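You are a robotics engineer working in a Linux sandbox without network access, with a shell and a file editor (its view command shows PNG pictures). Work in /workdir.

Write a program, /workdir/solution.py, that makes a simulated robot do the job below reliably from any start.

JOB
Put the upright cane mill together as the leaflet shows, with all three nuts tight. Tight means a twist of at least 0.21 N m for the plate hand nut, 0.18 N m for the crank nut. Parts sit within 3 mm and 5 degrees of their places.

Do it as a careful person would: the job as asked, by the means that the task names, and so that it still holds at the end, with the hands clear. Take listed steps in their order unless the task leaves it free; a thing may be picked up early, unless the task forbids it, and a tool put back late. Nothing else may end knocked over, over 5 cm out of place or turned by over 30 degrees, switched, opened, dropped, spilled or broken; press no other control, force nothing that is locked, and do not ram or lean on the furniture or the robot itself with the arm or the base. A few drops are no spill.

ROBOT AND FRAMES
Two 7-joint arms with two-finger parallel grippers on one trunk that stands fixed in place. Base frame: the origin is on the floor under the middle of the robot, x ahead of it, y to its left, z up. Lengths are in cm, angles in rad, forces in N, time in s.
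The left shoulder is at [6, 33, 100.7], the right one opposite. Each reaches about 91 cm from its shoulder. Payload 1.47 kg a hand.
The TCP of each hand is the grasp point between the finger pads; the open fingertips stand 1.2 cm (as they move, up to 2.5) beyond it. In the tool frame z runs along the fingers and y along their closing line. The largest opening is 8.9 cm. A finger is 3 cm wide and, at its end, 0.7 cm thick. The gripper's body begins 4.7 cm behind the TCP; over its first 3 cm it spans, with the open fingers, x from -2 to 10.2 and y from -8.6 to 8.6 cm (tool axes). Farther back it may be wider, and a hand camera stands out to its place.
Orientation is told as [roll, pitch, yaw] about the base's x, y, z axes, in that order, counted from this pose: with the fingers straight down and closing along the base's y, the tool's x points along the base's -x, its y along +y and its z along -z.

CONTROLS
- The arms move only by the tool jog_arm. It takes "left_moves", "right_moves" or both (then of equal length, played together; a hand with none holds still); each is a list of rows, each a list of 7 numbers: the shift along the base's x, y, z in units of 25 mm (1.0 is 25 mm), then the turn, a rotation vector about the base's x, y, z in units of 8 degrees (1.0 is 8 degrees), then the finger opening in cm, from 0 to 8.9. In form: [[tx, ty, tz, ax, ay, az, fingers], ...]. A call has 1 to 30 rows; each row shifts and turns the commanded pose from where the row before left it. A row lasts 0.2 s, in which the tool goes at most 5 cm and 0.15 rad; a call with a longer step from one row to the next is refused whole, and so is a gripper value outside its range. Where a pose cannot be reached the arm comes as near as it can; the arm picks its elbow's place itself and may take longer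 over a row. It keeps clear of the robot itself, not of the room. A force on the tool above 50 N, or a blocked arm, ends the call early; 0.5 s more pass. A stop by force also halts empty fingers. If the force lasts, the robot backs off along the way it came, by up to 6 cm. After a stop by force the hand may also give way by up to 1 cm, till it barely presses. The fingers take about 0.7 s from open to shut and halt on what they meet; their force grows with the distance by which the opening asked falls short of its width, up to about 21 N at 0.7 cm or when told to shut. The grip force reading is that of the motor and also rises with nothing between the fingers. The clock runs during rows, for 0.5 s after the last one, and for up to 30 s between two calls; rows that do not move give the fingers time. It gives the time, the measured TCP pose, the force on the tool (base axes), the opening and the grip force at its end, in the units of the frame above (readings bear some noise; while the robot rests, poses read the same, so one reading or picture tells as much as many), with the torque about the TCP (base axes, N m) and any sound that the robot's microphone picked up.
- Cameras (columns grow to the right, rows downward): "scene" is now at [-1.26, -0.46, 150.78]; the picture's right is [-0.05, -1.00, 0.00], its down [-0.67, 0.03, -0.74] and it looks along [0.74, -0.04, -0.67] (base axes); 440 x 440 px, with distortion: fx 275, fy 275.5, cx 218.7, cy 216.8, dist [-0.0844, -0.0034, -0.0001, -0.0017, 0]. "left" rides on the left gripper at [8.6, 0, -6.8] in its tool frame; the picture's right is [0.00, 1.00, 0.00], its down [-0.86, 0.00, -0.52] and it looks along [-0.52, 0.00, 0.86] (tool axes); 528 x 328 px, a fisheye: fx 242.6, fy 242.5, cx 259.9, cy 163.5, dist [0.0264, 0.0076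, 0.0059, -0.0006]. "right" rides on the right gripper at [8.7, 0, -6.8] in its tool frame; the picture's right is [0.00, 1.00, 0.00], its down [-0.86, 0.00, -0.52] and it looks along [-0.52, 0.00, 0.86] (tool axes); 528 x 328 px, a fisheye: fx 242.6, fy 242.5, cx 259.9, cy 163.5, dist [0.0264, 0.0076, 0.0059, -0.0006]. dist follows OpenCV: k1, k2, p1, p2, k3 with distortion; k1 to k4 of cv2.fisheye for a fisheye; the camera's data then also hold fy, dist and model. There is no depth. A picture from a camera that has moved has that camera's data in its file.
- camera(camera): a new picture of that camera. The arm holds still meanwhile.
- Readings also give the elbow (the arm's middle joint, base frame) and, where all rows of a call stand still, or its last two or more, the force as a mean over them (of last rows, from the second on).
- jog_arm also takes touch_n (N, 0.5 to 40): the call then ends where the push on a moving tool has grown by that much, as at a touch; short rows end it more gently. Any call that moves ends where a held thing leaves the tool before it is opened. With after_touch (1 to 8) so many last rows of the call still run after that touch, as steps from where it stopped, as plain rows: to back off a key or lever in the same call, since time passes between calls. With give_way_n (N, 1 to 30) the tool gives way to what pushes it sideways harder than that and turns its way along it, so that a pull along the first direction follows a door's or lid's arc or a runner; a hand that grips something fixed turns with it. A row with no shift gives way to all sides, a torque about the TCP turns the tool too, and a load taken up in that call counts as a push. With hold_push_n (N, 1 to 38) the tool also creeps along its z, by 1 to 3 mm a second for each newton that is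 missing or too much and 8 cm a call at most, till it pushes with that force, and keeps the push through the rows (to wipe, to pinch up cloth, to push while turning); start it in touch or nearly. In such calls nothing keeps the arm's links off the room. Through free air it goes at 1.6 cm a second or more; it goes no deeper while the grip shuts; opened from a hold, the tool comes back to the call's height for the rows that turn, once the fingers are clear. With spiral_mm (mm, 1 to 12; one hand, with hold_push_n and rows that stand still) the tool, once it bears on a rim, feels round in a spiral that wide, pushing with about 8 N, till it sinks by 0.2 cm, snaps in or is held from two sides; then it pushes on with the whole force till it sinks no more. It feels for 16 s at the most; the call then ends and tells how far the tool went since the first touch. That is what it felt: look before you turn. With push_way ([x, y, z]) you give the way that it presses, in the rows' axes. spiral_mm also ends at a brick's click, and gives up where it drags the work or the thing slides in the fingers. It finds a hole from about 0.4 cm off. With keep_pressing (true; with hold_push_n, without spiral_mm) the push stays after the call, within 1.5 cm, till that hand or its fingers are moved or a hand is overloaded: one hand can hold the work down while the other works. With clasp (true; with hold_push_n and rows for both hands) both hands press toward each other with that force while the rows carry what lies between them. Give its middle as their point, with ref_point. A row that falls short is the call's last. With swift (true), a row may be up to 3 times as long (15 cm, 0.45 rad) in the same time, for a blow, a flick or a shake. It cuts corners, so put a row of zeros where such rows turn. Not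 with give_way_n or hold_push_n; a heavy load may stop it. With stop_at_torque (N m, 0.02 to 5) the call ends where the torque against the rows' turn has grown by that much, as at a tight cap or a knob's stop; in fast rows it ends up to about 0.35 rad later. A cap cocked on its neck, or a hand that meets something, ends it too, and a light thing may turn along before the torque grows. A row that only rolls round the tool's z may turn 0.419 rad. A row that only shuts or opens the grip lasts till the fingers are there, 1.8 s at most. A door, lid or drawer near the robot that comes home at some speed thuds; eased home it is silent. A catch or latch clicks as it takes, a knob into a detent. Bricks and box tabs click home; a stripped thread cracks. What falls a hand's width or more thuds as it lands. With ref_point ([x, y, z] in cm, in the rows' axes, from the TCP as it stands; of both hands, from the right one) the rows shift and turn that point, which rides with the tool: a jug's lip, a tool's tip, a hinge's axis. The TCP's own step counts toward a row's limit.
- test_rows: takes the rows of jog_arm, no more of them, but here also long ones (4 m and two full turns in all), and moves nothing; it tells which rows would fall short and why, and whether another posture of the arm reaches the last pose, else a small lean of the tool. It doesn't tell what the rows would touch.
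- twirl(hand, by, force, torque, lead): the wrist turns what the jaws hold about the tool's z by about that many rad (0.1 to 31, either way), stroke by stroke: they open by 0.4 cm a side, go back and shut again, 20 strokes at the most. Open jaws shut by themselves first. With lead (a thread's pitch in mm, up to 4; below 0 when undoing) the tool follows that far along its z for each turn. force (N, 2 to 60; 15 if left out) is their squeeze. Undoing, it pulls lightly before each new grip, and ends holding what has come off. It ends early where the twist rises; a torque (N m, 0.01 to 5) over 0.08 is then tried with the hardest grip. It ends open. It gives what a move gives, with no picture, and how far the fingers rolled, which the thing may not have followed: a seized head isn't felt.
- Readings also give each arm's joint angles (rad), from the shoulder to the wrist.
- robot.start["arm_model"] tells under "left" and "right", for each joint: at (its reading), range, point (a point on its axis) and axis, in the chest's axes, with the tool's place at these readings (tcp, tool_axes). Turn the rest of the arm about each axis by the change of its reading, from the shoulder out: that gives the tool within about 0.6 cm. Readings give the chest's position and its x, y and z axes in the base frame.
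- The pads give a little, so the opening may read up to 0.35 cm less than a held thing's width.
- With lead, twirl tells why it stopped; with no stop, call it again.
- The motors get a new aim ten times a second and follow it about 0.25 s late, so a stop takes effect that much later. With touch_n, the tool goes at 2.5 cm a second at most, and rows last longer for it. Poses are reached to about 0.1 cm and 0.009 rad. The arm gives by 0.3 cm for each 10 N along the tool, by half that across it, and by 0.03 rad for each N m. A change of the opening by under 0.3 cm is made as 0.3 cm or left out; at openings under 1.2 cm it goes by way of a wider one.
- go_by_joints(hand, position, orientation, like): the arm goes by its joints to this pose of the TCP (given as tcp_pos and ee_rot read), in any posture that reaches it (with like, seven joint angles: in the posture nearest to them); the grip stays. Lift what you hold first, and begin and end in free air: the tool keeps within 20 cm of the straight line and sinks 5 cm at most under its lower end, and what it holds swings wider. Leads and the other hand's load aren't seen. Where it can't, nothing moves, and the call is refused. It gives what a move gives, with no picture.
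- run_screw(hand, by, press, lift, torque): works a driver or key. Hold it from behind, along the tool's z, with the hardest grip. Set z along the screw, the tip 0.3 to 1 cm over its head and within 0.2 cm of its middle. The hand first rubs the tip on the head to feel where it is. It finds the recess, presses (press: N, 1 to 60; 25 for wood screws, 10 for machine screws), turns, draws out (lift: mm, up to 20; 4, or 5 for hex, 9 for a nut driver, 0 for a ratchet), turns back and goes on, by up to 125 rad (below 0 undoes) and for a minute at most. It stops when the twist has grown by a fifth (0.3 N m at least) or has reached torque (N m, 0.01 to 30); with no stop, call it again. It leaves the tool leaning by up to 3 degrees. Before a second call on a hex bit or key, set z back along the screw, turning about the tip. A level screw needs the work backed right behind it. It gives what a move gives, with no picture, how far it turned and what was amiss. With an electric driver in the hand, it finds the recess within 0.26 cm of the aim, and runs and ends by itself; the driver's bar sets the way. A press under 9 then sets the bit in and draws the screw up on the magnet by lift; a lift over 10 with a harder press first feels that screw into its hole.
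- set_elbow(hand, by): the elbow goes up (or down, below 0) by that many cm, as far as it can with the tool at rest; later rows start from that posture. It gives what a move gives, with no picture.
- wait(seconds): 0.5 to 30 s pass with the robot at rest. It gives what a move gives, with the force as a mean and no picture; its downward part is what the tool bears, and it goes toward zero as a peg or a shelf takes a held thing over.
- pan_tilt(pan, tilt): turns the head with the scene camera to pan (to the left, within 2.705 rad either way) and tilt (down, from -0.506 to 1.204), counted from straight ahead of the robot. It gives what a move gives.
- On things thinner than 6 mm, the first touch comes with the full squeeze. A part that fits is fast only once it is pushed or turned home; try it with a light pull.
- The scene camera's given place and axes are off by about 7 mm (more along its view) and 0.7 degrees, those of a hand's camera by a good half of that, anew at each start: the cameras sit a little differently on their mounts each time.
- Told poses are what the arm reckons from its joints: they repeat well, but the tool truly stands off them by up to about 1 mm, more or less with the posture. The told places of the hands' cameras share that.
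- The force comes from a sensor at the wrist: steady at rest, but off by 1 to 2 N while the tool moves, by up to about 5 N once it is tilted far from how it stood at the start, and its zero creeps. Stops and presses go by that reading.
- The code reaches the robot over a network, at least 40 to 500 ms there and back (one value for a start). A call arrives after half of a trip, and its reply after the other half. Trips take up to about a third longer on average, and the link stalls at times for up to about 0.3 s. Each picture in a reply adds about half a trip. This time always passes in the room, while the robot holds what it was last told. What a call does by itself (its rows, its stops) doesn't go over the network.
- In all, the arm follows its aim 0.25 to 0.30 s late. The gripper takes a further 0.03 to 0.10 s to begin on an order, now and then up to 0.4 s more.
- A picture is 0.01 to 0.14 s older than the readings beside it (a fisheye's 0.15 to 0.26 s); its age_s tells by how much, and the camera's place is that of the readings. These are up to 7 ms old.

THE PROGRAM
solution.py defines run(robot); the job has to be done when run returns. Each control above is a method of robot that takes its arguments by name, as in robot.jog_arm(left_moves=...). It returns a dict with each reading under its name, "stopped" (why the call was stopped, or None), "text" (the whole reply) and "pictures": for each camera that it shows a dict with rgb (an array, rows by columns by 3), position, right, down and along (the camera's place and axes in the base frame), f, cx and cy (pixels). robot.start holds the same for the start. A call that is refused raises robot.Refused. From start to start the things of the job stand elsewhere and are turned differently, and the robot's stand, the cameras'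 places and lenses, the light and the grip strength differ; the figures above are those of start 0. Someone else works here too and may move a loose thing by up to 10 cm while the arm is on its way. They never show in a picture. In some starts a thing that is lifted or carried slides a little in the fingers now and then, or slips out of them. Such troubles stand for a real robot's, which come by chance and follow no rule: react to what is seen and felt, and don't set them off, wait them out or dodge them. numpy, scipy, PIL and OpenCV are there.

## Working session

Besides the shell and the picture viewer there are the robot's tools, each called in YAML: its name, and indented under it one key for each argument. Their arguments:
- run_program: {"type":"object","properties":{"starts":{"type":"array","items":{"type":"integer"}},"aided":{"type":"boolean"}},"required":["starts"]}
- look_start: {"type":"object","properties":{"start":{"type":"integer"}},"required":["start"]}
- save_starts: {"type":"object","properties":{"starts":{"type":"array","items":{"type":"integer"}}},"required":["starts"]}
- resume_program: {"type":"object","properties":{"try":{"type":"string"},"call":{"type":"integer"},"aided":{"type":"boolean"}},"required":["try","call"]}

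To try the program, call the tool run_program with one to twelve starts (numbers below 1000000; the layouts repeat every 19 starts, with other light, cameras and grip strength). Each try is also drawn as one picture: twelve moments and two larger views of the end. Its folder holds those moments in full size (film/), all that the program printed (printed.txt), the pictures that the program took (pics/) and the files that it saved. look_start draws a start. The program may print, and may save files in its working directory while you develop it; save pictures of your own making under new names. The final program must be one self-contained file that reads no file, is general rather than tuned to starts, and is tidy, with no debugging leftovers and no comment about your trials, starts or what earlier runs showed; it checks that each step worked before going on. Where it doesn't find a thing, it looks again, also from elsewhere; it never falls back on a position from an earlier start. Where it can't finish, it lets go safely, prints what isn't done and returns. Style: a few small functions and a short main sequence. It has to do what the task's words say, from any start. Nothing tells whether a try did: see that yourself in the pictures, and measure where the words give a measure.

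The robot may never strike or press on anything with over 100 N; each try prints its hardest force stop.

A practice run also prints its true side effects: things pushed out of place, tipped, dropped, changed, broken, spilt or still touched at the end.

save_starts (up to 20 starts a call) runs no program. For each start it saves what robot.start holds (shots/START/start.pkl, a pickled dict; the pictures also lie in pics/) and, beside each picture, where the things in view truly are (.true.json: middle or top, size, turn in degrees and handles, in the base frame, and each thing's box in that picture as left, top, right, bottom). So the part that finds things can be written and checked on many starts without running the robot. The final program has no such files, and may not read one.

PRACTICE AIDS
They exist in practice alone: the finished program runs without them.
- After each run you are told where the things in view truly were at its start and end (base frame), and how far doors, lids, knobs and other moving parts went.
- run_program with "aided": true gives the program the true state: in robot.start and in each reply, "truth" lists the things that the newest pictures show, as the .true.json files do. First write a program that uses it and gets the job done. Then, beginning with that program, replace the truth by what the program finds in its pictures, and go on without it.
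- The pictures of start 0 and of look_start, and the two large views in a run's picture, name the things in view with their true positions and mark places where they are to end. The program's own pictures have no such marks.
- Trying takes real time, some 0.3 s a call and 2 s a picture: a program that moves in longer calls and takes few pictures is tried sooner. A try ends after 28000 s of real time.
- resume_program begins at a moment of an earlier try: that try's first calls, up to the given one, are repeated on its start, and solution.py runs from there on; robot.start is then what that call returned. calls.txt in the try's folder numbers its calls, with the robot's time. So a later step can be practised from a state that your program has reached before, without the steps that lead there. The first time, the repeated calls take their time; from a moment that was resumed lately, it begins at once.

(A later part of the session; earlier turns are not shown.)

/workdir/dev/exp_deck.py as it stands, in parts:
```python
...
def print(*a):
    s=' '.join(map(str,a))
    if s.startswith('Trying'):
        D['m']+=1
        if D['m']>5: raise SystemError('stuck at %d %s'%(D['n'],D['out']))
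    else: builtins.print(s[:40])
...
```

```bash
cd /workdir && cat src/4_handling.py; cat dev/devtail.py dev/exp_deck.py rec.sh tr.sh
```

```text
# ---------------------------------------------------------------- handling parts

def lookouts(hand):
    """Pictures of the table, beginning with this hand's side of the mill."""
    for x, y in (-15, 21), (-2, 28), (-17, 2), (-21, 33), (4, 14), (4, 41), (-9, 47), (1, 0), (-13, -11):
        yield hand.look_down(hand.mill([x, y * hand.side, 0]))


def over_mill(hand, point):
    x, y, _ = (point[:3] - hand.base[:3]) @ turn(hand.base[3])
    return -6.5 < x < 3.3 and abs(y) < 9.8


class Stock:
    """The loose parts that have been seen standing, as (part, place), and from how far aside each was seen."""

    def __init__(self, hand):
        self.hand, self.things, self.sightings = hand, [], []

    def add(self, view):
        below = self.hand.table(view.eye)
        found = find_crank(view, below, 26) + find_rings(view, below, 26)
        found += [(part, place) for part, z in ((ROLLER, 8.8), (GUIDE, 8.5))
                  for place in find_steel(view, part, below + z * UP, 24)]
        plate = find_casting(view, below[2] + PLATE.height, False)
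        if plate is not None and plate[2] < self.hand.base[2]:
            found.append((PLATE, np.append(view.at_height(plate, below[2] + PLATE.height), plate[3])))
        self.sightings += [(part, place, apart(place, below)) for part, place in found
                           if not over_mill(self.hand, place)]
        self.things = []
        for part, place, _ in sorted(self.sightings, key=lambda sighting: sighting[2]):
            if all(kind is not part or apart(place, other) > 1.5 for kind, other in self.things):
                self.things.append((part, place))

    def sure(self, doubted=None):
        """Those on whose place two pictures agree. A ring on its head looks upright unless it is seen aslant."""
        asides = [[aside for kind, seen, aside in self.sightings if kind is part and apart(seen, place) < 0.5]
                  for part, place in self.things]
        return [(part, place) for (part, place), aside in zip(self.things, asides)
                if len(aside) > 1 and (part is not doubted or max(aside) > ASLANT)]


def survey(hand, wanted):
    """The places of the wanted parts, each with the points of what stands round it."""
    stock = Stock(hand)
    for count, view in enumerate(lookouts(hand)):
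        stock.add(view)
        if count > hand.mishaps // 2 and any(part is wanted for part, _ in stock.sure()):
            break
    log("survey", count, "".join(sorted(CODE[k] for k, p in stock.sure())), "".join(sorted(CODE[k] for k, p in stock.things)))
    for things in stock.sure(), stock.things:
        found = [(place, posts(hand, [thing for thing in stock.things if apart(thing[1], place) > 1.5]))
                 for part, place in things if part is wanted]
        if found:
            return found
    raise Trouble(f"no {wanted.name} is to be seen")


def worth(hand, tips, heading, tilt, points, ample=1.5):
    """How good a grasp is: in reach, with room round it, the wrist little turned. After mishaps the choice varies."""
    if hand.beyond(tips + 4 * UP, heading, tilt) > 0:
        return -9
    room = clearance(tips, heading, tilt, hand.opening, points)
    return min(room, 0.7) + np.random.rand() / 5 if hand.mishaps > 1 else min(room, ample) - abs(heading) / 400


def grasp(hand, name, width, tips, foot, slack=0.4):
    """Close on a part with the fingertips at a point; from then on the hand is steered by the part's foot."""
    hand.move(tips, step=0.5, touch_n=6)
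    if abs(hand.grip(0) - width) > slack:
        raise Trouble(f"the {name} is not between the fingers")
    hand.steer_by(foot)
    hand.rider[1] = (foot - tips) @ hand.pose()[1][:, 1]
    hand.taken_from = hand.point(), hand.heading, hand.tilt
    log("grasp", name, foot, hand.heading, hand.rider)


def take(hand, part, place, offset=(0, 0, 0)):
    """Take an upright part whose upper face is at a place."""
    grasp(hand, part.name, part.width, on(place, offset) + (part.hold - part.height) * UP, place[:3] - part.height * UP)


def take_ring(hand, ring):
    """Take the one of these rings that is easiest to get at; gives the points of what stands round."""
    found = survey(hand, ring)
    hand.opening, down = ring.width + 1.2, (ring.hold - ring.height) * UP
    (place, points), heading = max(itertools.product(found, range(-90, 91, 10)),
                                   key=lambda way: worth(hand, way[0][0][:3] + down, way[1], ring.tilt, way[0][1]))
    hand.travel(place[:3] + 2 * UP, heading, ring.tilt, worth(hand, place[:3], heading, ring.tilt, points) < 0.5)
    seen = ring_near(hand.look(), ring, place)
    if not seen:
        raise Trouble(f"the {ring.name} is no longer where it was")
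    hand.go(seen.place[:3] + UP)
    take(hand, ring, seen.place)
    return points


def look_closer(hand, part, place, heading, height, points):
    """A part's exact place, seen from straight above: from a height, or from higher up where things are in the way."""
    hand.opening, tips = WIDE, on([*place[:3], heading], [-4.9, 0, height])
    while clearance(tips, heading, part.tilt, WIDE, points) < 1.5:
        tips += UP
    hand.travel(tips, heading, part.tilt)
    view, nudges = hand.look(), itertools.product((0, -0.4, 0.4), (0, -0.4, 0.4), [0], [0])
    seen = max((fit(view, OUTLINES[part], place + nudge, 0.5) for nudge in nudges), key=lambda guess: guess.quality)
    log("closer", part.name, seen.place, round(seen.swell, 2), round(seen.quality, 2))
    if seen.quality < 0.45 or abs(seen.swell) > 0.1:
        raise Trouble(f"the {part.name} is no longer where it was")
    return seen.place


def glide(hand, goal, heading, points, spine=0 * UP):
    """Carry the held part over a point, no higher than the things on the way call for. A long one has a spine."""
    way = np.linspace([*hand.point()[:2], hand.heading], [*goal[:2], heading], 25)
    hang, width = (FINGERTIP - hand.rider) @ attitude(0, hand.tilt).T, hand.read("width")
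    for z in hand.table(goal)[2] + np.arange(3.5, 20):
        if all(clearance(on([x, y, z, yaw], hang), yaw, hand.tilt, width, points) > 0.8
               and (apart(points[points[:, 2] > z - 0.8, None], on([x, y, z, yaw], spine)) > 2.9).all()
               for x, y, yaw in way[1:]):
            break
    hand.rise(z, step=0.8)
    hand.go([*goal[:2], hand.point(hand.aim)[2]], heading)


def lane(hand, point):
    """The point abreast of this one on a way that passes before the mill and bends away from the table's edge."""
    front, bend = hand.base[0] - 13, max(0, abs(point[1] - hand.base[1]) - 10) / 5
    return [np.clip(point[0], front, front + bend), point[1]]


def carry(hand, mouth, heading, points, spine=0 * UP):
    """Bring the held part low along the lane, and from there over a point."""
    glide(hand, lane(hand, hand.point()), hand.heading, points, spine)
    glide(hand, lane(hand, mouth), heading, points, spine)
    hand.rise(mouth[2] + 2)
    hand.go([*mouth[:2], hand.point(hand.aim)[2]])


def check_hold(hand, part, yaw):
    """Allow for how far the held part has slid down in the fingers; gives the yaw that it is seen to have."""
    face, view = hand.point() + part.height * UP, hand.look()
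    seen = fit(view, circle(part.bore) if part.bore else OUTLINES[part], [*face, yaw], 0.5)
    sight, shift = [view.eye - face, seen.place[:3] - face] @ turn(hand.heading)
    log("held", part.name, face, shift[:2], round(seen.place[3] - yaw, 1), round(seen.swell, 2), round(seen.quality, 2)); truth(hand.robot, part.name, face)
    if seen.quality < 0.2:
        raise Trouble(f"the {part.name} has shifted in the fingers")
    if shift[0] > 0.18 and seen.quality > 0.35 and abs(seen.swell) < 0.1:
        hand.steer_by(hand.point() - min(1, shift[0] * sight[2] / sight[0]) * UP)
    return seen.place[3]


def feel_round(hand, push):
    hand.jog(np.zeros((3, 6)), hold_push_n=push, spiral_mm=3, push_way=[0, 0, -1])


def push_home(hand, part, seat, depth):
    """Lower the held part's foot from depth above its seat. Where it hangs, feel round: lightly first, lest it tip."""
    hand.go(seat + (depth + 1.2) * UP, step=1)
    goal = seat - 0.2 * UP
    for slack, push in (0.25, 3), (0.3, 3), (0.4, 8), (0.6, 8), (0.6, 8), (0.6, 8):
        hand.lower(goal)
        log("touch", hand.point() - seat)
        if hand.read("width") < part.width - 0.45:
            raise Trouble(f"the {part.name} slipped out of the fingers")
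        if hand.point()[2] < seat[2] + min(slack, 0.6 * depth):
            return
        feel_round(hand, push)
        goal[:2] = hand.point()[:2].clip(seat[:2] - 0.2, seat[:2] + 0.2)
        hand.move([*goal[:2], hand.point()[2]], step=0.15)
    raise Trouble(f"the {part.name} does not go home")


def sits(hand, part, seat):
    """The place of the part's upper face, if it is seen with its foot at a point of the mill."""
    face = np.append(seat + part.height * UP, hand.base[3])
    for offset in [-7, 0, 0], [5, 4 * hand.side, 0], [0, 0, 0]:
        view = hand.look_down(seat + offset)
        if part in (*RINGS, PLATE):
            holes, rim, inner = (on(face, SOCKETS), 0.95, 1.45) if part is PLATE else ([face[:3]], part.width / 2, 0.85)
            share = np.mean([rim_seen(view, rim, hole, 0.22, part is PLATE) for hole in holes])
            good = (share > (0.65 if part is BUSH else 0.45)
                    and view.shows(part.material, circle(inner, holes)[0]).mean() > 0.6)
            log("sits", part.name, share.round(2), face, view.shows(part.material, circle(inner, holes)[0]).mean().round(2))
        elif part is CRANK:
            seen = crank_at(view, face, CRANK_ARM, 0.55)
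            log("sits", part.name, int(seen is not None), seen)
            good = seen is not None
            face[3] = seen[3] if good else 0
        else:
            seen = fit(view, OUTLINES[part], face)
            log("sits", part.name, round(seen.quality, 2), seen.place - face, round(seen.swell, 2))
            good = seen.quality > 0.5 and apart(seen.place, face) < 0.35 and abs(seen.swell) < 0.12
        truth(hand.robot, part.name, face)
        if good:
            return face
    return None


def put_back(hand):
    """Return what the hand holds to where it was taken from, and get clear."""
    if hand.taken_from and hand.read("width") > 0.5:
        foot, heading, tilt = hand.taken_from
        hand.move(hand.point() + 3 * UP, step=0.5)
        hand.travel(foot + 3.5 * UP, heading, tilt)
        if hand.lower(foot - 0.3 * UP) and hand.point()[2] > foot[2] + 1:
            feel_round(hand, 8)
    hand.release()
    hand.get_clear()


# ---------------------------------------------------------------- picking up what has fallen

def strays(hand, view, hints, known):
    """Those (score, place) that are in reach, and not in line with a known thing."""
    return [(score, place) for score, place in hints if -ACROSS < (place[1] - hand.base[1]) * hand.side < 55
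            and hand.beyond(place, 0, 31) < 0 and not view.in_line(place, known + hand.fitted)]


def fallen_near(hand, part, point, known):
    """The part that lies or stands on its head near a point, as a place and slope for each way it can be taken."""
    views = [hand.look_down(point[:3] + [-abs(y) / 4, y, 0]) for y in (15 * hand.side, -10 * hand.side, 0)]
    stock, slopes = Stock(hand), LYING[part].slopes
    short = len(slopes) > 1
    for view in views:
        stock.add(view)
    grounds = [np.array([*point[:2], hand.base[2] + z]) for z in LEDGES]
    ground = max(grounds, key=lambda ground: max([score for score, place in find_fallen(views, part, ground, 10)
                                                  if apart(place, point) < 4], default=0) - ground[2] / 200)
    known = known + stock.sure(part) + hand.fitted
    found = strays(hand, view, find_fallen(views if short else [view], part, ground, 10), known)
    log("near", point, ground[2], [(round(float(s), 2), p.round(1).tolist()) for s, p in found[:2]]); truth(hand.robot, part.name, point)
    for place in [place for _, place in found if apart(place, point) < 4]:
        match, (*middle, yaw, slope) = resting(views, part, place, known) if short else (1, [*place, *slopes])
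        if match > 0.7:
            period = 20 if slope < 0 else 180 if part is SLEEVE else 360
            return [np.array([*middle, yaw + more, slope]) for more in range(0, 360, period)]
    return []


def seek_fallen(hand, part, stock):
    """Unless all parts of this kind are accounted for, search all round for the fallen one."""
    views, tried = [], []
    for view in lookouts(hand):
        views.append(view)
        stock.add(view)
        if sum(kind is part for kind, _ in stock.sure(part) + hand.fitted) >= part.number and hand.mishaps < 4:
            log("all there", len(views))
            return []
    deck = hand.base[2] + PLATE_TOP * any(kind is PLATE for kind, _ in hand.fitted)
    hints = [(score, place) for view in views for z in (hand.table(view.eye)[2], deck) for score, place
             in strays(hand, view, find_fallen([view], part, np.append(view.eye[:2], z), 20), stock.sure(part))]
    log("hints", [(round(float(s), 2), p.round().tolist()) for s, p in sorted(hints, key=lambda h: -h[0])[:4]])
    for _, hint in sorted(hints, key=lambda hint: -hint[0]):
        if len(tried) < 4 and all(apart(hint, other) > 3 for other in tried):
            tried.append(hint)
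            places = fallen_near(hand, part, hint, stock.sure(part))
            if places:
                return places
    return []


def shift_fallen(hand, part, places, spot, points):
    """Take a fallen part from above, across its axis or, if it is short, along it, and lay it down at a place."""
    low, high, radius, _ = LYING[part].sections[0]
    hand.opening, shove = 2 * radius + 1.3, max(1.1, high / 2)
    skews = {0: 0, -20: 0.8, 20: 0.8, 90: 0.6 if high - low < 2 else 9}
    ways = [(on(place, [along, 0, max(0.6 - radius, -0.9)]), wrap(place[3] + skew + back), tilt,
             cost + abs(along) / high / 4 + abs(tilt) / 100, place) for place, along, (skew, cost), back, tilt
            in itertools.product(places, (0, -shove, shove), skews.items(), (0, 180), (20, 0, -20))]
    tips, heading, tilt, _, place = max((way for way in ways if abs(way[1] + 20 * hand.side) < 115),
                                        key=lambda way: worth(hand, *way[:3], points, 0.7) - way[3])
    log("shift", tips, heading, tilt, worth(hand, tips, heading, tilt, points))
    hand.travel(tips + (radius + 2.5) * UP, heading, tilt, wary=True)
    grasp(hand, part.name, 2 * radius, tips, place[:3] - radius * UP, slack=1.1)
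    askew = 180 if len(places) > 1 else 90 * round((place[3] - heading) / 90)
    glide(hand, spot, wrap(spot[3] - askew + 45 * hand.side) - 45 * hand.side, points)
    hand.lower(spot[:3] - 1.5 * UP)
    hand.release(1.6)


def stand_up(hand, part, place, home, points):
    """Take a fallen part with the fingers aslant and swing it upright, onto the table or into its hole in the rack."""
    slope, sections = place[4], LYING[part].sections
    radius, foot = sections[0][2], min(section[0] for section in sections)
    tips = on(place, [-1 if slope < 0 else max(-0.7, foot + 1), 0, max(1.1 - radius, -0.7)])
    hand.opening = 2 * radius + 1.6
    hand.travel(tips + 4.5 * UP, wrap(place[3]), -40)
    grasp(hand, part.name, 2 * radius, tips, on(place, [foot * sin(90 - slope), 0, foot * sin(slope)]), slack=0.7)
    hand.rise(hand.table(place)[2] + 5, step=0.8)
    hand.go(hand.table(place) + 5 * UP, hand.base[3], 50 - max(0, slope), swing=5)
    if home and part in (GUIDE, ROLLER):
        carry(hand, home[0] + 2 * UP, hand.heading, points)
        push_home(hand, part, home[0], 2)
    else:
        hand.lower(hand.table(place) - 0.5 * UP)
    hand.release(2.4)


def recover(hand, part, home):
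    """If such a part has fallen over, lay it before the mill, its top toward the robot, and stand it up."""
    stock = Stock(hand)
    places = seek_fallen(hand, part, stock)
    if not places:
        return
    points = posts(hand, [thing for thing in stock.things if apart(thing[1], places[0]) > 1.5])
    free = [hand.table(hand.mill([-15, y * hand.side, 0])) for y in (0, -4, 4, -8, 8, 12, 16, 20, 24, 28)]
    room = 11 if part is CRANK else 5.5
    spot = np.append(max(free, key=lambda spot: min(room, apart(points, spot).min())), LAID_AT * hand.side)
    for _ in range(8):
        ready = [place for place in places if apart(place, spot) < 2 and abs(wrap(place[3] - spot[3])) < 17]
        if ready:
            stand_up(hand, part, ready[0], home, points)
        else:
            shift_fallen(hand, part, places, spot, points)
        places = fallen_near(hand, part, spot, [])
        if not places:
            return



# ---- dev only
np.set_printoptions(precision=2, suppress=True, linewidth=200)
def log(*a):
    with open('log.txt','a') as f: builtins.print(*a,file=f)
CODE={BUSH:'b',SLEEVE:'s',HAND_NUT:'n',CRANK_NUT:'k',GUIDE:'g',ROLLER:'r',PLATE:'p',CRANK:'c'}
class Spy:
    def __init__(s,robot): s.r=robot;s.start=robot.start;s.Refused=robot.Refused;s.n=0;s.truth=None
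    def __getattr__(s,name):
        fn=getattr(s.r,name)
        def call(**k):
            r=fn(**k);s.n+=1
            if 'truth' in r: s.truth=r['truth']
            h=k.get('hand') or k.get('camera') or ('left' if 'left_moves' in k else 'right')
            if name=='camera': log(f'  #{s.n} camera {h}');return r
            if name=='test_rows': log(r['text']);return r
            o={a:b for a,b in k.items() if not a.endswith('_moves') and a not in('hand','like','position','orientation','push_way')}
            extra=[l for l in r['text'].split('\n') if not l.startswith(('t:','left_','right_','chest','head','left joints','right joints','truth'))]
            f=lambda v:' '.join(map(str,v))
            log(f"  #{s.n} {name[:3]} {h[0]} t{r['t']} [{f(r[h+'_tcp_pos'])}] [{f(r[h+'_ee_rot'])}] F[{f(r[h+'_contact_force'])}] T[{f(r[h+'_ft_torque'])}] w{r[h+'_width']} g{r[h+'_grip_force']}",o or '',*extra,*(['q',r[h+'_joint angles']] if name[0]=='g' or abs(r[h+'_joint angles'][0])>1.3 else []))
            return r
        return call
def truth(robot,name,near=None):
    t=robot.truth;t=t['things'] if isinstance(t,dict) else (t or [])
    for x in t:
        if name in x['name'] and (near is None or apart(x['centre'],near)<(4.5 if name=='crank' else 3)): log('TRUTH',x['name'],x['centre'],x['yaw'],x['tilt'],x['foot_top_z'])
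def alltruth(robot,test):
    t=robot.truth;t=t['things'] if isinstance(t,dict) else (t or [])
    for x in t:
        if test(x): log('TRUTH',x['name'],x['centre'],x['yaw'],x['tilt'],x['foot_top_z'])
def restore(robot):
    hs=[];fitted=[]
    for n,c in zip(('right','left'),RESUME['cal']):
        h=Hand(robot,n,fitted);c=np.array(c);h.base,h.mount=c[:4],c[4:]
        h.heading=wrap(bearing(h.aim[1][:,1])+90);h.tilt=np.degrees(np.arcsin(h.aim[1][2,0]));h.opening=0 if h.read('grip_force')>10 else min(8.9,float(h.read('width')));hs.append(h)
    steps=leaflet(hs[1],hs[0])
    for h,verb,part,seat,do in steps[:RESUME['done']]: fitted.append((part,np.append(h.mill(seat,part.height),h.base[3])))
    return hs[1],hs[0],steps[RESUME['done']:]
import traceback,builtins
assemble=run
def print(*a): builtins.print(' '.join(map(str,a)).replace('Trying anew to ','').replace('stopped in ','').replace(' hand)',')')[:75])
def run(robot):
    try: main(Spy(robot)); print('DONE')
    except Trouble as t: print('GAVE UP',t)
    except Exception as e: print('CRASH',repr(e)[:100]); log(traceback.format_exc())

real_carry,real_attempt=carry,attempt
D={'n':-1,'drop':(),'rng':None,'out':[]}
def carry(hand,mouth,heading,points,spine=0*UP):
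    if hand.mishaps or D['n'] not in D['drop']: return real_carry(hand,mouth,heading,points,spine)
    glide(hand, lane(hand, hand.point()), hand.heading, points, spine)
    glide(hand, lane(hand, mouth), heading, points, spine)
    hand.rise(mouth[2] + 2)
    d=(mouth-hand.point(hand.aim))[:2]/2.5/5;k=D['rng'].integers(3,6);w=float(hand.read('width'))+0.8
    rows=[[*map(float,d*(i<5)),0,0,0,0,w if i>=k else 0] for i in range(7)]
    hand.reply=hand.robot.jog_arm(**{hand.name+'_moves':rows});hand.follow(1);hand.opening=w;hand.taken_from=None
    hand.release();hand.look_down(hand.mill([-5,0,0]))
    alltruth(hand.robot,lambda x:D['name'] in x['name'] and abs(x['centre'][1]+3)<14)
    raise Trouble('dev')
def print(*a):
    s=' '.join(map(str,a))
    if s.startswith('Trying'):
        D['m']+=1
        if D['m']>5: raise SystemError('stuck at %d %s'%(D['n'],D['out']))
    else: builtins.print(s[:40])
def attempt(hand,verb,part,seat,do):
    D['n']+=1;D['m']=0;D['name']=part.name
    if D['n']>max(D['drop']): raise SystemError('fine %s'%D['out'])
    real_attempt(hand,verb,part,seat,do)
    if D['m']: D['out'].append((D['n'],D['m']))
def main(robot):
    D['rng']=rng=np.random.default_rng(int(robot.start['pictures']['scene']['f']*10))
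    D['drop']=[(0,1,2,7,8),(10,11,12,13,15),(11,12,13,15,19)][rng.integers(3)]
    assemble(robot)
#!/bin/sh
grep -E "^(STEP|TROUBLE|near|hints \[\]|shift|resting|all there|TRUTH|grasp)" $1/log.txt | sed -E -e 's/np.int64//g' -e 's/([0-9]\.[0-9]{2})[0-9]+/\1/g' -e 's/; the commanded.*//' -e 's/^near \[[^]]*\]/near/' -e 's/^(TRUTH) [a-z ]*(\[[^]]*\]) [-0-9.]+ ([0-9]+).*/T \2 t\3/' -e 's/^grasp.*/grasp/' -e 's/^(resting [^)]*\)[^)]*\)).*/\1/' -e 's/^near ([0-9.]+) \[\(([0-9.]+).*/near \1 \2/' -e 's/  +/ /g' | awk '/^(STEP|near)/{printf "\n"} {printf "%s | ", $0}' | cut -c1-260
#!/bin/sh
# tr.sh run pattern before [max]: log lines before a trouble
grep -m ${4:-1} -B $3 -E "$2" $1/log.txt | sed -e 's/; the commanded.*//' -e 's/the force on the tool changed by as much as was asked/TOUCH/' -e 's/stopped in row \([0-9]*\) ([a-z]* hand):/@\1/' -e 's/ jog / /' -e 's/ g[0-9.]* / /' -e 's/ T\[[^]]*\]//' | cut -c1-${5:-220}
```

```bash
cd /workdir && for s in 61 64 72; do echo "=== $s"; ./rec.sh runs/039_start$s | tail -22; echo; done
```

```text
=== 61
STEP bush 0 52 | grasp | T [54.4, -14.8, 75.1] t0 | T [65.8, -3.0, 78.5] t0 | T [59.9, -12.7, 75.1] t0 | TROUBLE dev 74 | 
STEP bush 1 74 | 
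near 77.38 0.61 | T [65.8, -3.0, 78.5] t0 | resting [(0.76, [0, -90]), (0.71, [84, 0]) | shift [65.78 -2.92 77.98] 0.0 0 0.59 | grasp | 
near 73.98 [] | T [55.6, 1.0, 75.1] t0 | grasp | T [70.6, -3.0, 80.5] t0 | T [70.7, -3.0, 77.3] t0 | 
STEP bush 0 164 | grasp | T [54.4, -14.8, 75.1] t0 | T [55.6, 1.0, 75.1] t0 | T [70.7, -3.0, 77.3] t0 | T [59.9, -12.7, 75.1] t0 | T [65.2, -5.3, 78.5] t69 | TROUBLE dev 186 | 
STEP bush 1 186 | T [65.2, -5.3, 78.5] t69 | T [65.2, -5.3, 78.5] t69 | T [65.2, -5.3, 78.5] t69 | 
near 77.38 0.75 | T [65.2, -5.3, 78.5] t69 | resting [(0.51, [348, 0]), (0.45, [102, 21]) | resting [(0.51, [354, 0]), (0.45, [102, 21]) | 
near 73.98 [] | 
near 86.38 0.42 | resting [(1.09, [0, -90]), (1.0, [180, 21]) | shift [85.88 -7.91 86.98] 0.0 0 -9 | TROUBLE the right hand falls short of its aim 254 | 
STEP bush 2 254 | T [65.2, -5.3, 78.5] t69 | T [65.2, -5.3, 78.5] t69 | T [65.2, -5.3, 78.5] t69 | 
near 77.38 0.75 | T [65.2, -5.3, 78.5] t69 | resting [(0.57, [336, 0]), (0.52, [102, 21]) | resting [(0.57, [336, 0]), (0.52, [102, 21]) | 
near 76.28 0.36 | resting [(0.89, [192, 21]), (0.79, [276, 0]) | shift [79.21 3.01 76.88] 12.0 0 -9 | TROUBLE the right hand falls short of its aim 314 | 
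STEP bush 3 314 | T [65.2, -5.3, 78.5] t69 | T [65.2, -5.3, 78.5] t69 | T [65.2, -5.3, 78.5] t69 | 
near 77.38 0.74 | T [65.2, -5.3, 78.5] t69 | resting [(0.53, [0, 0]), (0.47, [108, 21]) | resting [(0.53, [0, 0]), (0.47, [102, 21]) | 
near 86.38 0.43 | resting [(1.08, [0, -90]), (1.0, [186, 21]) | shift [85.85 -8.07 86.98] 0.0 0 -9 | TROUBLE the right hand falls short of its aim 374 | 
STEP bush 4 374 | T [65.2, -5.3, 78.5] t69 | T [65.2, -5.3, 78.5] t69 | T [65.2, -5.3, 78.5] t69 | 
near 77.38 0.74 | T [65.2, -5.3, 78.5] t69 | resting [(0.41, [342, 0]), (0.36, [336, 21]) | resting [(0.42, [0, 0]), (0.35, [336, 21]) | 
near 77.38 0.74 | T [65.2, -5.3, 78.5] t69 | resting [(0.58, [336, 0]), (0.55, [102, 21]) | resting [(0.57, [336, 0]), (0.54, [348, 21]) | 
near 76.28 0.36 | resting [(0.88, [180, 21]), (0.8, [282, 0]) | shift [79.01 2.49 76.88] 0.0 0 -9 | TROUBLE the right hand falls short of its aim 443 | 
STEP bush 5 443 | T [65.2, -5.3, 78.5] t69 | T [65.2, -5.3, 78.5] t69 | T [65.2, -5.3, 78.5] t69 | 
near 77.38 0.75 | T [65.2, -5.3, 78.5] t69 | resting [(0.54, [342, 0]), (0.51, [102, 21]) | resting [(0.55, [342, 0]), (0.52, [102, 21]) | 
near 84.88 0.32 | resting [(0.92, [174, 21]), (0.9, [276, 0]) | shift [80.31 -1.03 85.48] -6.0 0 -9 | 

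=== 64
STEP bush 1 195 | 
near 76.24 [] | 
near 77.34 0.63 | T [72.2, -6.1, 78.7] t168 | resting [(0.8, [0, -90]), (0.67, [192, 21]) | shift [72.16 -6.09 77.95] -40.0 20 0.02 | grasp | 
near 73.94 0.68 | resting [(1.48, [0, -90]), (1.09, [258, 21]) | grasp | 
near 73.94 0.8 | T [57.6, -7.3, 75.3] t90 | resting [(1.21, [0, 0]), (1.14, [0, 21]) | shift [58.28 -7.35 74.55] 0.0 0 1.09 | grasp | 
near 73.94 0.81 | T [56.2, -7.3, 75.3] t90 | resting [(1.12, [162, 0]), (0.97, [162, 21]) | grasp | 
near 73.94 [] | T [55.5, -7.0, 75.1] t0 | grasp | T [67.4, -6.9, 80.5] t0 | T [67.4, -6.8, 77.3] t0 | 
STEP bush 0 351 | grasp | T [70.7, -3.0, 77.3] t0 | T [55.5, 0.9, 75.1] t0 | T [67.4, 0.8, 77.3] t0 | T [67.4, -6.8, 77.3] t0 | TROUBLE dev 373 | 
STEP bush 1 373 | T [67.4, 0.8, 77.3] t0 | 
STEP cane guide 0 379 | grasp | T [66.8, -3.0, 83.3] t1 | T [66.8, -3.0, 79.7] t0 | 
STEP roller 0 407 | grasp | T [70.6, -2.9, 93.0] t1 | T [70.6, -3.0, 83.8] t0 | 
STEP roller 0 437 | grasp | T [67.4, -6.8, 85.9] t1 | T [67.4, -6.9, 82.0] t0 | 
STEP roller 0 472 | grasp | T [67.5, 0.8, 85.9] t1 | T [67.4, 0.8, 82.0] t0 | 
STEP spacer sleeve 0 508 | grasp | T [67.7, 4.6, 81.4] t0 | TROUBLE dev 531 | 
STEP spacer sleeve 1 531 | T [67.7, 4.6, 81.4] t0 | T [67.7, 4.6, 81.4] t0 | T [67.7, 4.6, 81.4] t0 | hints [] | grasp | T [70.0, 4.8, 94.0] t1 | T [67.7, 4.6, 81.4] t0 | T [69.9, 4.8, 81.4] t0 | T [67.7, 4.6, 81.4] t0 | 
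STEP spacer sleeve 0 601 | TROUBLE the spacer sleeve is no longer where it was 631 | 
STEP spacer sleeve 1 631 | hints [] | TROUBLE the spacer sleeve is no longer where it was 699 | 
STEP spacer sleeve 2 699 | hints [] | TROUBLE the spacer sleeve is no longer where it was 767 | 
STEP spacer sleeve 3 767 | 
near 73.94 [] | TROUBLE the spacer sleeve is no longer where it was 844 | 
STEP spacer sleeve 4 844 | hints [] | TROUBLE the spacer sleeve is no longer where it was 912 | 
STEP spacer sleeve 5 912 | hints [] | 

=== 72
near 77.44 0.54 | T [68.3, -3.1, 78.5] t0 | resting [(0.81, [180, 21]), (0.8, [0, -90]) | shift [67.89 -3.05 78.05] 0.0 0 0.59 | grasp | 
near 74.04 [] | T [56.0, 0.9, 75.1] t0 | grasp | T [70.6, -3.0, 80.5] t1 | T [70.6, -3.0, 77.3] t0 | 
STEP bush 0 164 | grasp | T [52.8, -12.7, 75.1] t0 | T [56.0, 0.9, 75.1] t0 | T [68.5, -9.9, 78.7] t90 | T [60.6, -13.5, 75.1] t0 | T [70.6, -3.0, 77.3] t0 | TROUBLE dev 186 | 
STEP bush 1 186 | 
near 77.44 0.72 | T [68.5, -9.9, 78.7] t90 | resting [(0.66, [0, 0]), (0.61, [0, 21]) | grasp | T [67.4, -6.9, 80.5] t1 | T [67.4, -6.9, 77.3] t0 | 
STEP bush 0 257 | grasp | T [52.8, -12.7, 75.1] t0 | T [56.0, 0.9, 75.1] t0 | T [68.6, -10.8, 78.7] t90 | T [61.7, 0.6, 75.1] t0 | T [70.6, -3.0, 77.3] t0 | T [67.4, -6.9, 77.3] t0 | TROUBLE dev 279 | 
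STEP bush 1 279 | 
near 77.44 0.69 | T [68.6, -10.8, 78.7] t90 | resting [(0.64, [234, 0]), (0.59, [354, 21]) | grasp | T [67.3, 0.8, 80.5] t0 | T [67.4, 0.9, 77.3] t0 | 
STEP cane guide 0 355 | grasp | T [66.8, -3.1, 83.4] t0 | T [66.8, -3.0, 79.7] t0 | 
STEP roller 0 383 | grasp | T [70.6, -3.0, 93.0] t0 | T [70.6, -3.0, 83.8] t0 | 
STEP roller 0 413 | grasp | T [67.4, -6.9, 85.9] t1 | T [67.4, -6.8, 82.0] t0 | 
STEP roller 0 448 | grasp | T [67.4, 0.8, 85.9] t1 | T [67.5, 0.8, 82.0] t0 | 
STEP spacer sleeve 0 484 | grasp | T [54.7, 9.9, 75.0] t90 | TROUBLE dev 507 | 
STEP spacer sleeve 1 507 | 
near 74.04 0.76 | T [54.7, 9.9, 75.0] t90 | shift [52.75 10.43 74.65] -12.0 0 0.62 | grasp | 
near 74.04 0.76 | T [55.6, 5.0, 75.0] t90 | grasp | 
near 76.34 [] | grasp | 
STEP spacer sleeve 0 625 | grasp | T [69.9, 4.8, 81.4] t0 | TROUBLE dev 665 | 
STEP spacer sleeve 1 665 | 
near 74.04 0.79 | T [60.3, -28.8, 75.0] t90 | shift [ 58.66 -29.87 74.65] 36.0 0 1.04 | grasp | 
near 74.04 0.76 | T [55.6, 4.9, 75.0] t90 | grasp | 
near 74.04 [] | T [55.8, 5.0, 78.0] t180 | grasp | T [69.9, -10.8, 93.9] t179 | T [70.1, -10.8, 83.3] t180 | 
```

```bash
cd /workdir && for s in 68 73 76 80; do echo "=== $s"; ./rec.sh runs/039_start$s | tail -14; echo; done
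```

```text
=== 68
STEP spacer sleeve 3 505 | 
near 74.14 0.74 | T [60.4, -11.4, 75.0] t90 | shift [ 60.33 -11.45 74.74] 66.0 0 0.08 | grasp | 
near 74.14 0.72 | T [55.7, 0.9, 75.0] t90 | grasp | 
near 74.14 [] | T [56.0, 0.8, 78.0] t180 | grasp | T [70.0, -10.9, 93.9] t179 | T [70.0, -10.7, 81.4] t180 | 
STEP top plate 0 623 | grasp | T [69.0, -3.0, 94.3] t0 | T [68.9, -2.9, 86.9] t0 | 
STEP bush 0 660 | grasp | T [70.7, -3.0, 77.3] t0 | T [68.5, -3.4, 87.6] t96 | T [67.4, 0.8, 77.3] t0 | T [67.4, -6.9, 77.3] t0 | TROUBLE dev 683 | 
STEP bush 1 683 | T [70.7, -3.0, 77.3] t0 | T [68.5, -3.4, 87.6] t96 | T [70.7, -3.0, 77.3] t0 | T [68.5, -3.4, 87.6] t96 | T [70.7, -3.0, 77.3] t0 | T [68.5, -3.4, 87.6] t96 | hints [] | grasp | T [70.7, -3.0, 77.3] t0 | T [68.5, -3.4, 87.6] t96 | T [70.7, -3
STEP bush 2 758 | T [70.7, -3.0, 77.3] t0 | T [68.5, -2.8, 87.7] t93 | T [70.7, -3.0, 77.3] t0 | T [68.5, -2.8, 87.7] t93 | T [70.7, -3.0, 77.3] t0 | T [68.5, -2.8, 87.7] t93 | 
near 74.14 [] | grasp | T [70.7, -3.0, 77.3] t0 | T [68.5, -2.8, 87.7] t93 | T [70.7, -3.0, 94.3] t1 | TROUBLE the bush does not go home 852 | 
STEP bush 3 852 | T [70.6, -3.0, 77.3] t0 | T [68.4, -2.8, 87.6] t95 | T [70.6, -3.0, 77.3] t0 | T [68.4, -2.8, 87.6] t95 | T [70.6, -3.0, 77.3] t0 | T [68.4, -2.8, 87.6] t95 | hints [] | grasp | T [70.6, -3.0, 77.3] t0 | T [68.4, -2.8, 87.6] t95 | T [70.7, -3
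STEP bush 4 937 | T [70.7, -3.0, 77.3] t0 | T [68.4, -3.2, 87.6] t94 | T [70.7, -3.0, 77.3] t0 | T [68.4, -3.2, 87.6] t94 | T [70.7, -3.0, 77.3] t0 | T [68.4, -3.2, 87.6] t94 | 
near 74.14 [] | grasp | T [70.6, -3.0, 94.3] t0 | T [70.7, -3.0, 77.3] t0 | T [68.4, -3.2, 87.6] t94 | TROUBLE the bush does not go home 1034 | 
STEP bush 5 1034 | T [70.5, -3.0, 77.3] t0 | T [68.6, -3.5, 87.6] t85 | T [70.5, -3.0, 77.3] t0 | T [68.6, -3.5, 87.6] t85 | T [70.5, -3.0, 77.3] t0 | T [68.6, -3.5, 87.6] t85 | 
near 74.14 0.4 | grasp | T [70.7, -3.0, 94.3] t1 | T [70.5, -3.0, 77.3] t0 | T [68.6, -3.5, 87.6] t85 | 

=== 73
near 86.38 [] | T [65.9, 0.4, 87.5] t1 | T [67.4, 0.8, 77.3] t0 | TROUBLE no bush is to be seen 715 | 
STEP bush 2 715 | T [65.9, 0.4, 87.5] t1 | T [67.4, 0.8, 77.3] t0 | T [65.9, 0.4, 87.5] t1 | T [67.4, 0.8, 77.3] t0 | T [65.9, 0.4, 87.5] t1 | T [67.4, 0.8, 77.3] t0 | 
near 86.38 [] | T [65.9, 0.4, 87.5] t1 | T [67.4, 0.8, 77.3] t0 | 
near 73.98 [] | TROUBLE no bush is to be seen 797 | 
STEP bush 3 797 | T [65.9, 0.4, 87.5] t1 | T [67.4, 0.8, 77.3] t0 | T [65.9, 0.4, 87.5] t1 | T [67.4, 0.8, 77.3] t0 | T [65.9, 0.4, 87.5] t1 | T [67.4, 0.8, 77.3] t0 | 
near 76.28 [] | 
near 86.38 [] | T [65.9, 0.4, 87.5] t1 | T [67.4, 0.8, 77.3] t0 | 
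near 73.98 [] | TROUBLE no bush is to be seen 888 | 
STEP bush 4 888 | T [65.9, 0.4, 87.5] t1 | T [67.4, 0.8, 77.3] t0 | T [65.9, 0.4, 87.5] t1 | T [67.4, 0.8, 77.3] t0 | T [65.9, 0.4, 87.5] t1 | T [67.4, 0.8, 77.3] t0 | 
near 73.98 0.35 | 
near 86.38 [] | T [65.9, 0.4, 87.5] t1 | T [67.4, 0.8, 77.3] t0 | TROUBLE no bush is to be seen 970 | 
STEP bush 5 970 | T [65.9, 0.4, 87.5] t1 | T [67.4, 0.8, 77.3] t0 | T [65.9, 0.4, 87.5] t1 | T [67.4, 0.8, 77.3] t0 | T [65.9, 0.4, 87.5] t1 | T [67.4, 0.8, 77.3] t0 | 
near 86.38 [] | T [65.9, 0.4, 87.5] t1 | T [67.4, 0.8, 77.3] t0 | 
near 73.98 [] | 

=== 76
STEP roller 0 354 | grasp | T [67.4, 0.8, 86.0] t0 | T [67.4, 0.8, 82.0] t0 | 
STEP spacer sleeve 0 390 | grasp | T [69.9, 4.8, 81.4] t0 | TROUBLE dev 413 | 
STEP spacer sleeve 1 413 | T [69.9, 4.8, 81.4] t0 | 
STEP spacer sleeve 0 417 | grasp | T [77.8, -13.1, 75.0] t90 | T [69.9, 4.8, 81.4] t0 | TROUBLE dev 439 | 
STEP spacer sleeve 1 439 | 
near 73.87 0.77 | T [77.8, -13.1, 75.0] t90 | shift [ 77.81 -13.3 74.48] -48.0 20 -1.45 | grasp | TROUBLE the right hand falls short of its aim 492 | 
STEP spacer sleeve 2 492 | 
near 73.87 0.75 | T [77.6, -13.3, 75.0] t90 | shift [ 77.57 -13.38 74.48] 132.0 -20 -1.52 | TROUBLE stopped in row 21 (right hand): the force on the tool changed by as much as was asked | 
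STEP spacer sleeve 3 546 | 
near 73.87 0.75 | T [77.6, -13.3, 75.0] t90 | shift [ 77.56 -13.45 74.48] 132.0 -20 -1.46 | TROUBLE stopped in row 21 (right hand): the force on the tool changed by as much as was asked | 
STEP spacer sleeve 4 595 | 
near 73.87 0.75 | T [77.6, -13.3, 75.0] t90 | shift [ 77.54 -13.4 74.48] -48.0 20 -1.44 | TROUBLE the spacer sleeve is not between the fingers 646 | 
STEP spacer sleeve 5 646 | 
near 73.87 0.75 | T [77.7, -13.3, 75.0] t90 | shift [ 77.63 -13.36 74.48] 132.0 -20 -1.34 | 

=== 80
STEP bush 2 526 | T [70.5, -3.0, 77.3] t0 | T [68.6, -3.2, 87.5] t6 | T [70.5, -3.0, 77.3] t0 | T [68.6, -3.2, 87.5] t6 | T [70.5, -3.0, 77.3] t0 | T [68.6, -3.2, 87.5] t6 | 
near 74.02 [] | 
near 84.92 0.41 | resting [(0.97, [0, -90]), (0.95, [210, 21]) | shift [85.78 -7.94 85.52] 0.0 0 -9 | TROUBLE the right hand falls short of its aim 591 | 
STEP bush 3 591 | T [70.5, -3.0, 77.3] t0 | T [68.6, -3.2, 87.5] t6 | T [70.5, -3.0, 77.3] t0 | T [68.6, -3.2, 87.5] t6 | T [70.5, -3.0, 77.3] t0 | T [68.6, -3.2, 87.5] t6 | 
near 84.92 0.33 | resting [(0.97, [174, 21]), (0.93, [276, 0]) | shift [80.29 1.16 85.52] -6.0 0 -9 | TROUBLE the right hand falls short of its aim 642 | 
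STEP bush 4 642 | T [70.5, -3.0, 77.3] t0 | T [68.6, -3.2, 87.5] t6 | T [70.5, -3.0, 77.3] t0 | T [68.6, -3.2, 87.5] t6 | T [70.5, -3.0, 77.3] t0 | T [68.6, -3.2, 87.5] t6 | 
near 74.02 [] | 
near 74.02 0.35 | 
near 84.92 0.33 | resting [(0.97, [174, 21]), (0.93, [276, 0]) | shift [80.24 1.16 85.52] -6.0 0 -9 | TROUBLE the right hand falls short of its aim 711 | 
STEP bush 5 711 | T [70.5, -3.0, 77.3] t0 | T [68.6, -3.2, 87.5] t6 | T [70.5, -3.0, 77.3] t0 | T [68.6, -3.2, 87.5] t6 | T [70.5, -3.0, 77.3] t0 | T [68.6, -3.2, 87.5] t6 | 
near 74.02 0.36 | 
near 74.02 [] | 
near 74.02 0.34 | 
near 77.42 [] | grasp | T [70.5, -3.0, 94.3] t0 | T [70.5, -3.0, 77.3] t0 | T [68.6, -3.2, 87.5] t6 | 
```

```bash
cd /workdir && cat dev/t40.py dev/picpos.py dev/ed.py; ls runs | tail -40 | tr '\n' ' '; ls runs/039_start61 runs/039_start61/pics | head -20; nproc; grep -h -A3 "^near" runs/039_start61/log.txt | head -12 | cut -c1-220
```

```text
import sys,json,numpy as np
sys.path.insert(0,'dev')
from PIL import Image
import final_v7 as S
np.set_printoptions(precision=2,suppress=True)
def V(p):
    d=json.load(open(p+'.json'));d={k:(np.array(v) if isinstance(v,list) else v) for k,v in d.items()};d['rgb']=np.array(Image.open(p+'.png').convert('RGB'));return S.View(d,np.zeros(6))
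if __name__=='__main__':
  for n in 411,446,486:
    v=V(f'dev/keep/037_82/pics/{n}_left');p=S.find_casting(v,75,False);q=p.copy();q[0]=57.6;print(n,p,'end',S.on(p,[-.6,-9.3,0]),'->',S.on(q,[-.6,-9.3,0]))
  print(S.fit(V('dev/keep/037_82/pics/500_left'),S.CASTING,[70.6,-3,94.2,0],.5))
import sys,glob,json,numpy as np
d,a,b=sys.argv[1],int(sys.argv[2]),int(sys.argv[3])
fs=sorted(glob.glob(d+'/pics/*.json'),key=lambda f:int(f.split('/')[-1].split('_')[0]))
fs=[f for f in fs if 'true' not in f and not f.split('/')[-1].startswith('000')]
calls=[l.split() for l in open(d+'/calls.txt') if 'camera' in l]
for f,c in zip(fs,calls):
    if a<=int(c[0])<=b: print(c[0],f.split('/')[-1][:-5],np.round(json.load(open(f))['position']).astype(int).tolist(),end='; ')
def edit(p,*pairs):
    s=open(p).read()
    for a,b in pairs:
        assert s.count(a)==1,a
        s=s.replace(a,b)
    open(p,'w').write(s)
034_start59 035_start20 035_start46 035_start47 035_start54 036_start60 036_start61 036_start62 036_start63 036_start64 036_start65 036_start66 036_start67 036_start68 036_start69 036_start70 036_start71 037_start72 037_start73 037_start74 037_start75 037_start76 037_start77 037_start78 037_start79 037_start80 037_start81 037_start82 037_start83 038_start64 039_start61 039_start63 039_start64 039_start68 039_start71 039_start72 039_start73 039_start76 039_start80 039_start81 runs/039_start61:
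calls.txt
film
film.png
log.txt
pics
printed.txt
solution.py

runs/039_start61/pics:
000_left.json
000_left.png
000_right.json
000_right.png
000_scene.json
000_scene.png
005_right.json
005_right.png
009_right.json
009_right.png
2
near [ 65.88  -3.32  78.7  294.  ] 77.3807366262066 [(0.61, [65.8, -2.6, 78.7, 90.0])]
TRUTH brass bush [65.8, -3.0, 78.5] -127.0 0 [77.4, 79.6]
resting [(0.76, [0, -90]), (0.71, [84, 0]), (0.69, [186, 21])]
shift [65.78 -2.92 77.98] 0.0 0 0.5999999999999943
--
near [ 55.58   1.    73.98 160.  ] 73.98073662620659 []
TRUTH brass bush [55.6, 1.0, 75.1] -147.0 0 [74.0, 76.2]
  #140 go_ r t306.5 [51.72 -23.85 99.49] [0.004 0.543 -3.138] F[0.4 -0.3 0.4] T[0.03 0.1 0.04] w8.84 g0.1  q [0.661, -0.372, -0.431, 2.494, -0.562, 0.511, 0.641]
  #141 jog r t308.6 [51.6 -24.07 99.48] [0.004 0.543 -3.14] F[0.1 -0.2 0.2] T[0.02 0.04 0.03] w8.84 g0.0 
--
near [ 65.68  -5.21  78.7  354.  ] 77.3807366262066 [(0.75, [65.6, -5.2, 78.7, 336.0]), (0.73, [64.8, -5.5, 78.7, 234.0])]
TRUTH brass bush [65.2, -5.3, 78.5] -167.0 69 [77.0, 80.1]
```

```bash
cd /workdir && cat > dev/t41.py <<'EOF'
import glob,re,collections
rows=[]
for f in sorted(glob.glob('runs/03[3-9]_*/log.txt')):
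    L=[l for l in open(f) if not l.startswith('  #')]
    for i,l in enumerate(L):
        if l.startswith('near') and '[(' in l:
            sc=float(re.search(r'\[\(([0-9.]+)',l).group(1)); g=float(re.search(r'\] ([0-9.]+) \[',l).group(1))
            pos=re.search(r'\[\([0-9.]+, \[([-0-9.]+), ([-0-9.]+)',l).groups()
            j=i+1;T=[]
            while j<len(L) and L[j].startswith('TRUTH'): T.append(L[j].strip()[6:]);j+=1
            m=None
            if j<len(L) and L[j].startswith('resting'): m=float(re.search(r'\[\(([-0-9.]+)',L[j]).group(1))
            rows.append((f.split('/')[1][:11],sc,m,round(g-74),pos,T[:1]))
print(len(rows))
T=[r for r in rows if r[5] and r[2] is not None];F=[r for r in rows if not r[5] and r[2] is not None]
print('true',sorted({(r[1],r[2],r[3]) for r in T}))
print('no truth',sorted({(r[1],r[2],r[3],round(float(r[4][0])),round(float(r[4][1]))) for r in F}))
print('long true',sorted({(r[1],r[3]) for r in rows if r[5] and r[2] is None}))
print('long none',sorted({(r[1],r[3],r[4]) for r in rows if not r[5] and r[2] is None}))
EOF
python3 dev/t41.py
```

```text
309
true [(0.51, 1.14, 0), (0.52, 0.94, 0), (0.53, 1.14, 0), (0.54, 0.81, 3), (0.55, 0.78, 3), (0.55, 0.88, 0), (0.55, 0.88, 3), (0.57, 0.74, 3), (0.58, 0.76, 3), (0.58, 0.89, 0), (0.58, 0.92, 0), (0.61, 0.76, 3), (0.61, 0.98, 0), (0.61, 1.07, 0), (0.62, 1.05, 0), (0.63, 0.74, 0), (0.63, 0.8, 3), (0.63, 0.88, 0), (0.63, 1.03, 0), (0.64, 0.86, 0), (0.64, 0.99, 0), (0.64, 1.01, 0), (0.66, 0.97, 0), (0.66, 0.98, 0), (0.66, 0.99, 0), (0.66, 1.01, 0), (0.66, 1.09, 0), (0.67, 0.95, 0), (0.67, 0.96, 0), (0.67, 0.97, 0), (0.67, 0.98, 0), (0.67, 0.99, 0), (0.67, 1.0, 0), (0.67, 1.01, 0), (0.67, 1.53, 0), (0.68, 0.84, 3), (0.68, 0.93, 0), (0.68, 0.94, 0), (0.68, 0.95, 0), (0.68, 0.96, 0), (0.68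, 0.98, 0), (0.68, 1.0, 0), (0.68, 1.08, 0), (0.69, 0.64, 3), (0.69, 0.79, 0), (0.69, 0.92, 0), (0.69, 0.93, 0), (0.69, 0.96, 0), (0.69, 0.98, 0), (0.69, 0.99, 0), (0.7, 0.94, 0), (0.71, 0.92, 0), (0.71, 0.93, 0), (0.71, 0.95, 0), (0.71, 1.11, 0), (0.72, 0.66, 3), (0.72, 0.87, 0), (0.72, 0.92, 0), (0.73, 0.7, 0), (0.73, 0.71, 0), (0.73, 0.82, 0), (0.73, 0.83, 0), (0.73, 1.19, 0), (0.74, 0.41, 3), (0.74, 0.53, 3), (0.74, 0.58, 3), (0.74, 0.76, 0), (0.74, 0.82, 0), (0.74, 0.84, 0), (0.74, 1.21, 0), (0.75, 0.51, 3), (0.75, 0.54, 3), (0.75, 0.57, 3), (0.75, 0.78, 0), (0.75, 0.81, 0), (0.75, 0.82, 0), (0.75, 0.84, 0), (0.75, 0.85, 0), (0.75, 1.06, 0), (0.75, 1.18, 0), (0.75, 1.21, 0), (0.76, 0.75, 0), (0.76, 0.77, 0), (0.76, 0.93, 0), (0.76, 1.19, 0), (0.76, 1.23, 0), (0.77, 0.72, 0), (0.77, 0.78, 0), (0.77, 0.88, 0), (0.77, 1.06, 0), (0.77, 1.07, 0), (0.78, 0.82, 0), (0.78, 0.83, 0), (0.78, 0.9, 0), (0.78, 1.06, 0), (0.79, 0.81, 0), (0.79, 1.2, 0), (0.8, 1.21, 0), (0.81, 1.12, 0)]
no truth [(0.32, 0.92, 11, 80, 0), (0.33, 0.97, 11, 80, -7), (0.33, 0.97, 11, 81, 1), (0.36, 0.26, 3, 54, -9), (0.36, 0.88, 2, 80, -2), (0.36, 0.89, 2, 80, -2), (0.36, 0.9, 2, 85, -30), (0.39, 0.98, 0, 86, -32), (0.4, 0.96, 0, 86, -32), (0.4, 1.16, 0, 69, 14), (0.41, 0.96, 0, 86, -32), (0.41, 0.97, 11, 84, -8), (0.41, 0.98, 0, 86, -32), (0.42, 1.09, 12, 83, -15), (0.43, 1.08, 12, 83, -15), (0.44, 1.11, 2, 70, 16), (0.49, 1.02, 0, 59, -17), (0.51, 0.96, 0, 55, 9), (0.55, 0.94, 0, 56, 0), (0.55, 0.97, 0, 55, 1), (0.56, 0.96, 0, 56, -8), (0.57, 0.93, 0, 56, 1), (0.59, 0.89, 0, 55, 1), (0.59, 0.97, 0, 56, -27), (0.59, 0.97, 0, 64, -17), (0.59, 1.04, 0, 67, -21), (0.6, 0.54, 0, 62, -6), (0.6, 0.92, 0, 56, -23), (0.6, 0.97, 0, 61, -24), (0.6, 0.97, 0, 64, -17), (0.6, 1.0, 0, 63, -21), (0.61, 0.95, 0, 55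, -6), (0.61, 0.96, 0, 61, 9), (0.61, 0.97, 0, 64, -17), (0.61, 1.0, 0, 67, -20), (0.61, 1.04, 0, 59, 4), (0.62, 0.99, 0, 57, -26), (0.62, 1.0, 0, 55, -26), (0.62, 1.01, 0, 55, -26), (0.62, 1.01, 0, 57, -26), (0.63, 0.93, 0, 56, 0), (0.63, 0.94, 0, 56, 5), (0.63, 0.98, 0, 56, -27), (0.63, 0.99, 0, 56, -27), (0.63, 1.0, 0, 57, -28), (0.64, 0.98, 0, 59, 4), (0.64, 0.99, 0, 56, -27), (0.64, 1.0, 0, 55, -26), (0.64, 1.0, 0, 56, -27), (0.66, 0.9, 0, 58, -7), (0.66, 0.96, 0, 56, 1), (0.66, 1.34, 0, 57, -4), (0.66, 1.47, 0, 56, -8), (0.66, 1.53, 0, 52, -6), (0.67, 0.75, 0, 57, -27), (0.67, 0.82, 0, 57, -7), (0.67, 0.87, 0, 53, 8), (0.67, 0.9, 0, 58, -7), (0.67, 0.9, 0, 58, -2), (0.68, 0.75, 0, 56, -27), (0.68, 0.77, 0, 56, -27), (0.68, 0.77, 0, 58, -4), (0.68, 0.79, 0, 58, -4), (0.68, 1.48, 0, 55, -7), (0.69, 0.77, 0, 56, -27), (0.69, 0.78, 0, 56, -27), (0.69, 0.88, 0, 57, -8), (0.69, 0.91, 0, 61, -36), (0.7, 0.78, 0, 56, -27), (0.7, 0.92, 0, 57, -26), (0.71, 0.89, 0, 56, -7), (0.71, 0.92, 0, 55, -28), (0.71, 0.92, 0, 57, -26), (0.74, 0.82, 0, 54, -10), (0.75, 0.69, 0, 57, -4), (0.76, 0.6, 0, 56, 1), (0.76, 0.83, 0, 56, -7), (0.77, 0.86, 0, 56, 1), (0.78, 0.71, 0, 57, 1), (0.78, 0.78, 0, 58, -32), (0.78, 0.86, 0, 58, -7), (0.79, 0.66, 0, 56, 1), (0.79, 0.71, 0, 58, 1), (0.79, 0.74, 0, 56, -31), (0.79, 0.95, 0, 55, 1), (0.8, 0.65, 0, 56, 1), (0.8, 0.67, 0, 56, 1), (0.81, 0.7, 0, 57, 0), (0.81, 0.7, 0, 58, -23), (0.82, 0.67, 0, 56, 1), (0.82, 0.7, 0, 59, 1), (0.84, 0.64, 0, 56, -23)]
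long true [(0.33, 0), (0.57, 0), (0.58, 0), (0.63, 0), (0.64, 0), (0.65, 0), (0.66, 0), (0.67, 0), (0.68, 0), (0.71, 0), (0.72, 0), (0.73, 0), (0.74, 0), (0.74, 2), (0.75, 0), (0.76, 0), (0.77, 0), (0.78, 0), (0.79, 0), (0.8, 0), (0.83, 0), (0.85, 0), (0.86, 0), (0.87, 0)]
long none [(0.34, 0, ('87.5', '-17.6')), (0.34, 2, ('86.3', '-31.8')), (0.35, 0, ('72.5', '12.2')), (0.35, 0, ('83.8', '-17.9')), (0.36, 0, ('83.1', '-16.7')), (0.36, 0, ('85.8', '-31.8')), (0.36, 2, ('69.5', '13.8')), (0.37, 2, ('68.7', '13.6')), (0.39, 0, ('83.5', '-6.5')), (0.4, 0, ('58.6', '2.4')), (0.4, 0, ('69.4', '13.7')), (0.4, 0, ('69.6', '13.0')), (0.42, 2, ('69.1', '16.0')), (0.48, 2, ('83.2', '-19.7')), (0.5, 2, ('84.2', '-20.2')), (0.51, 2, ('84.2', '-20.2')), (0.52, 2, ('84.2', '-20.1')), (0.53, 0, ('59.4', '-9.3')), (0.56, 0, ('59.9', '-9.8')), (0.68, 0, ('58.0', '-2.4')), (0.69, 0, ('59.9', '-36.6')), (0.75, 0, ('58.3', '-3.0'))]
```

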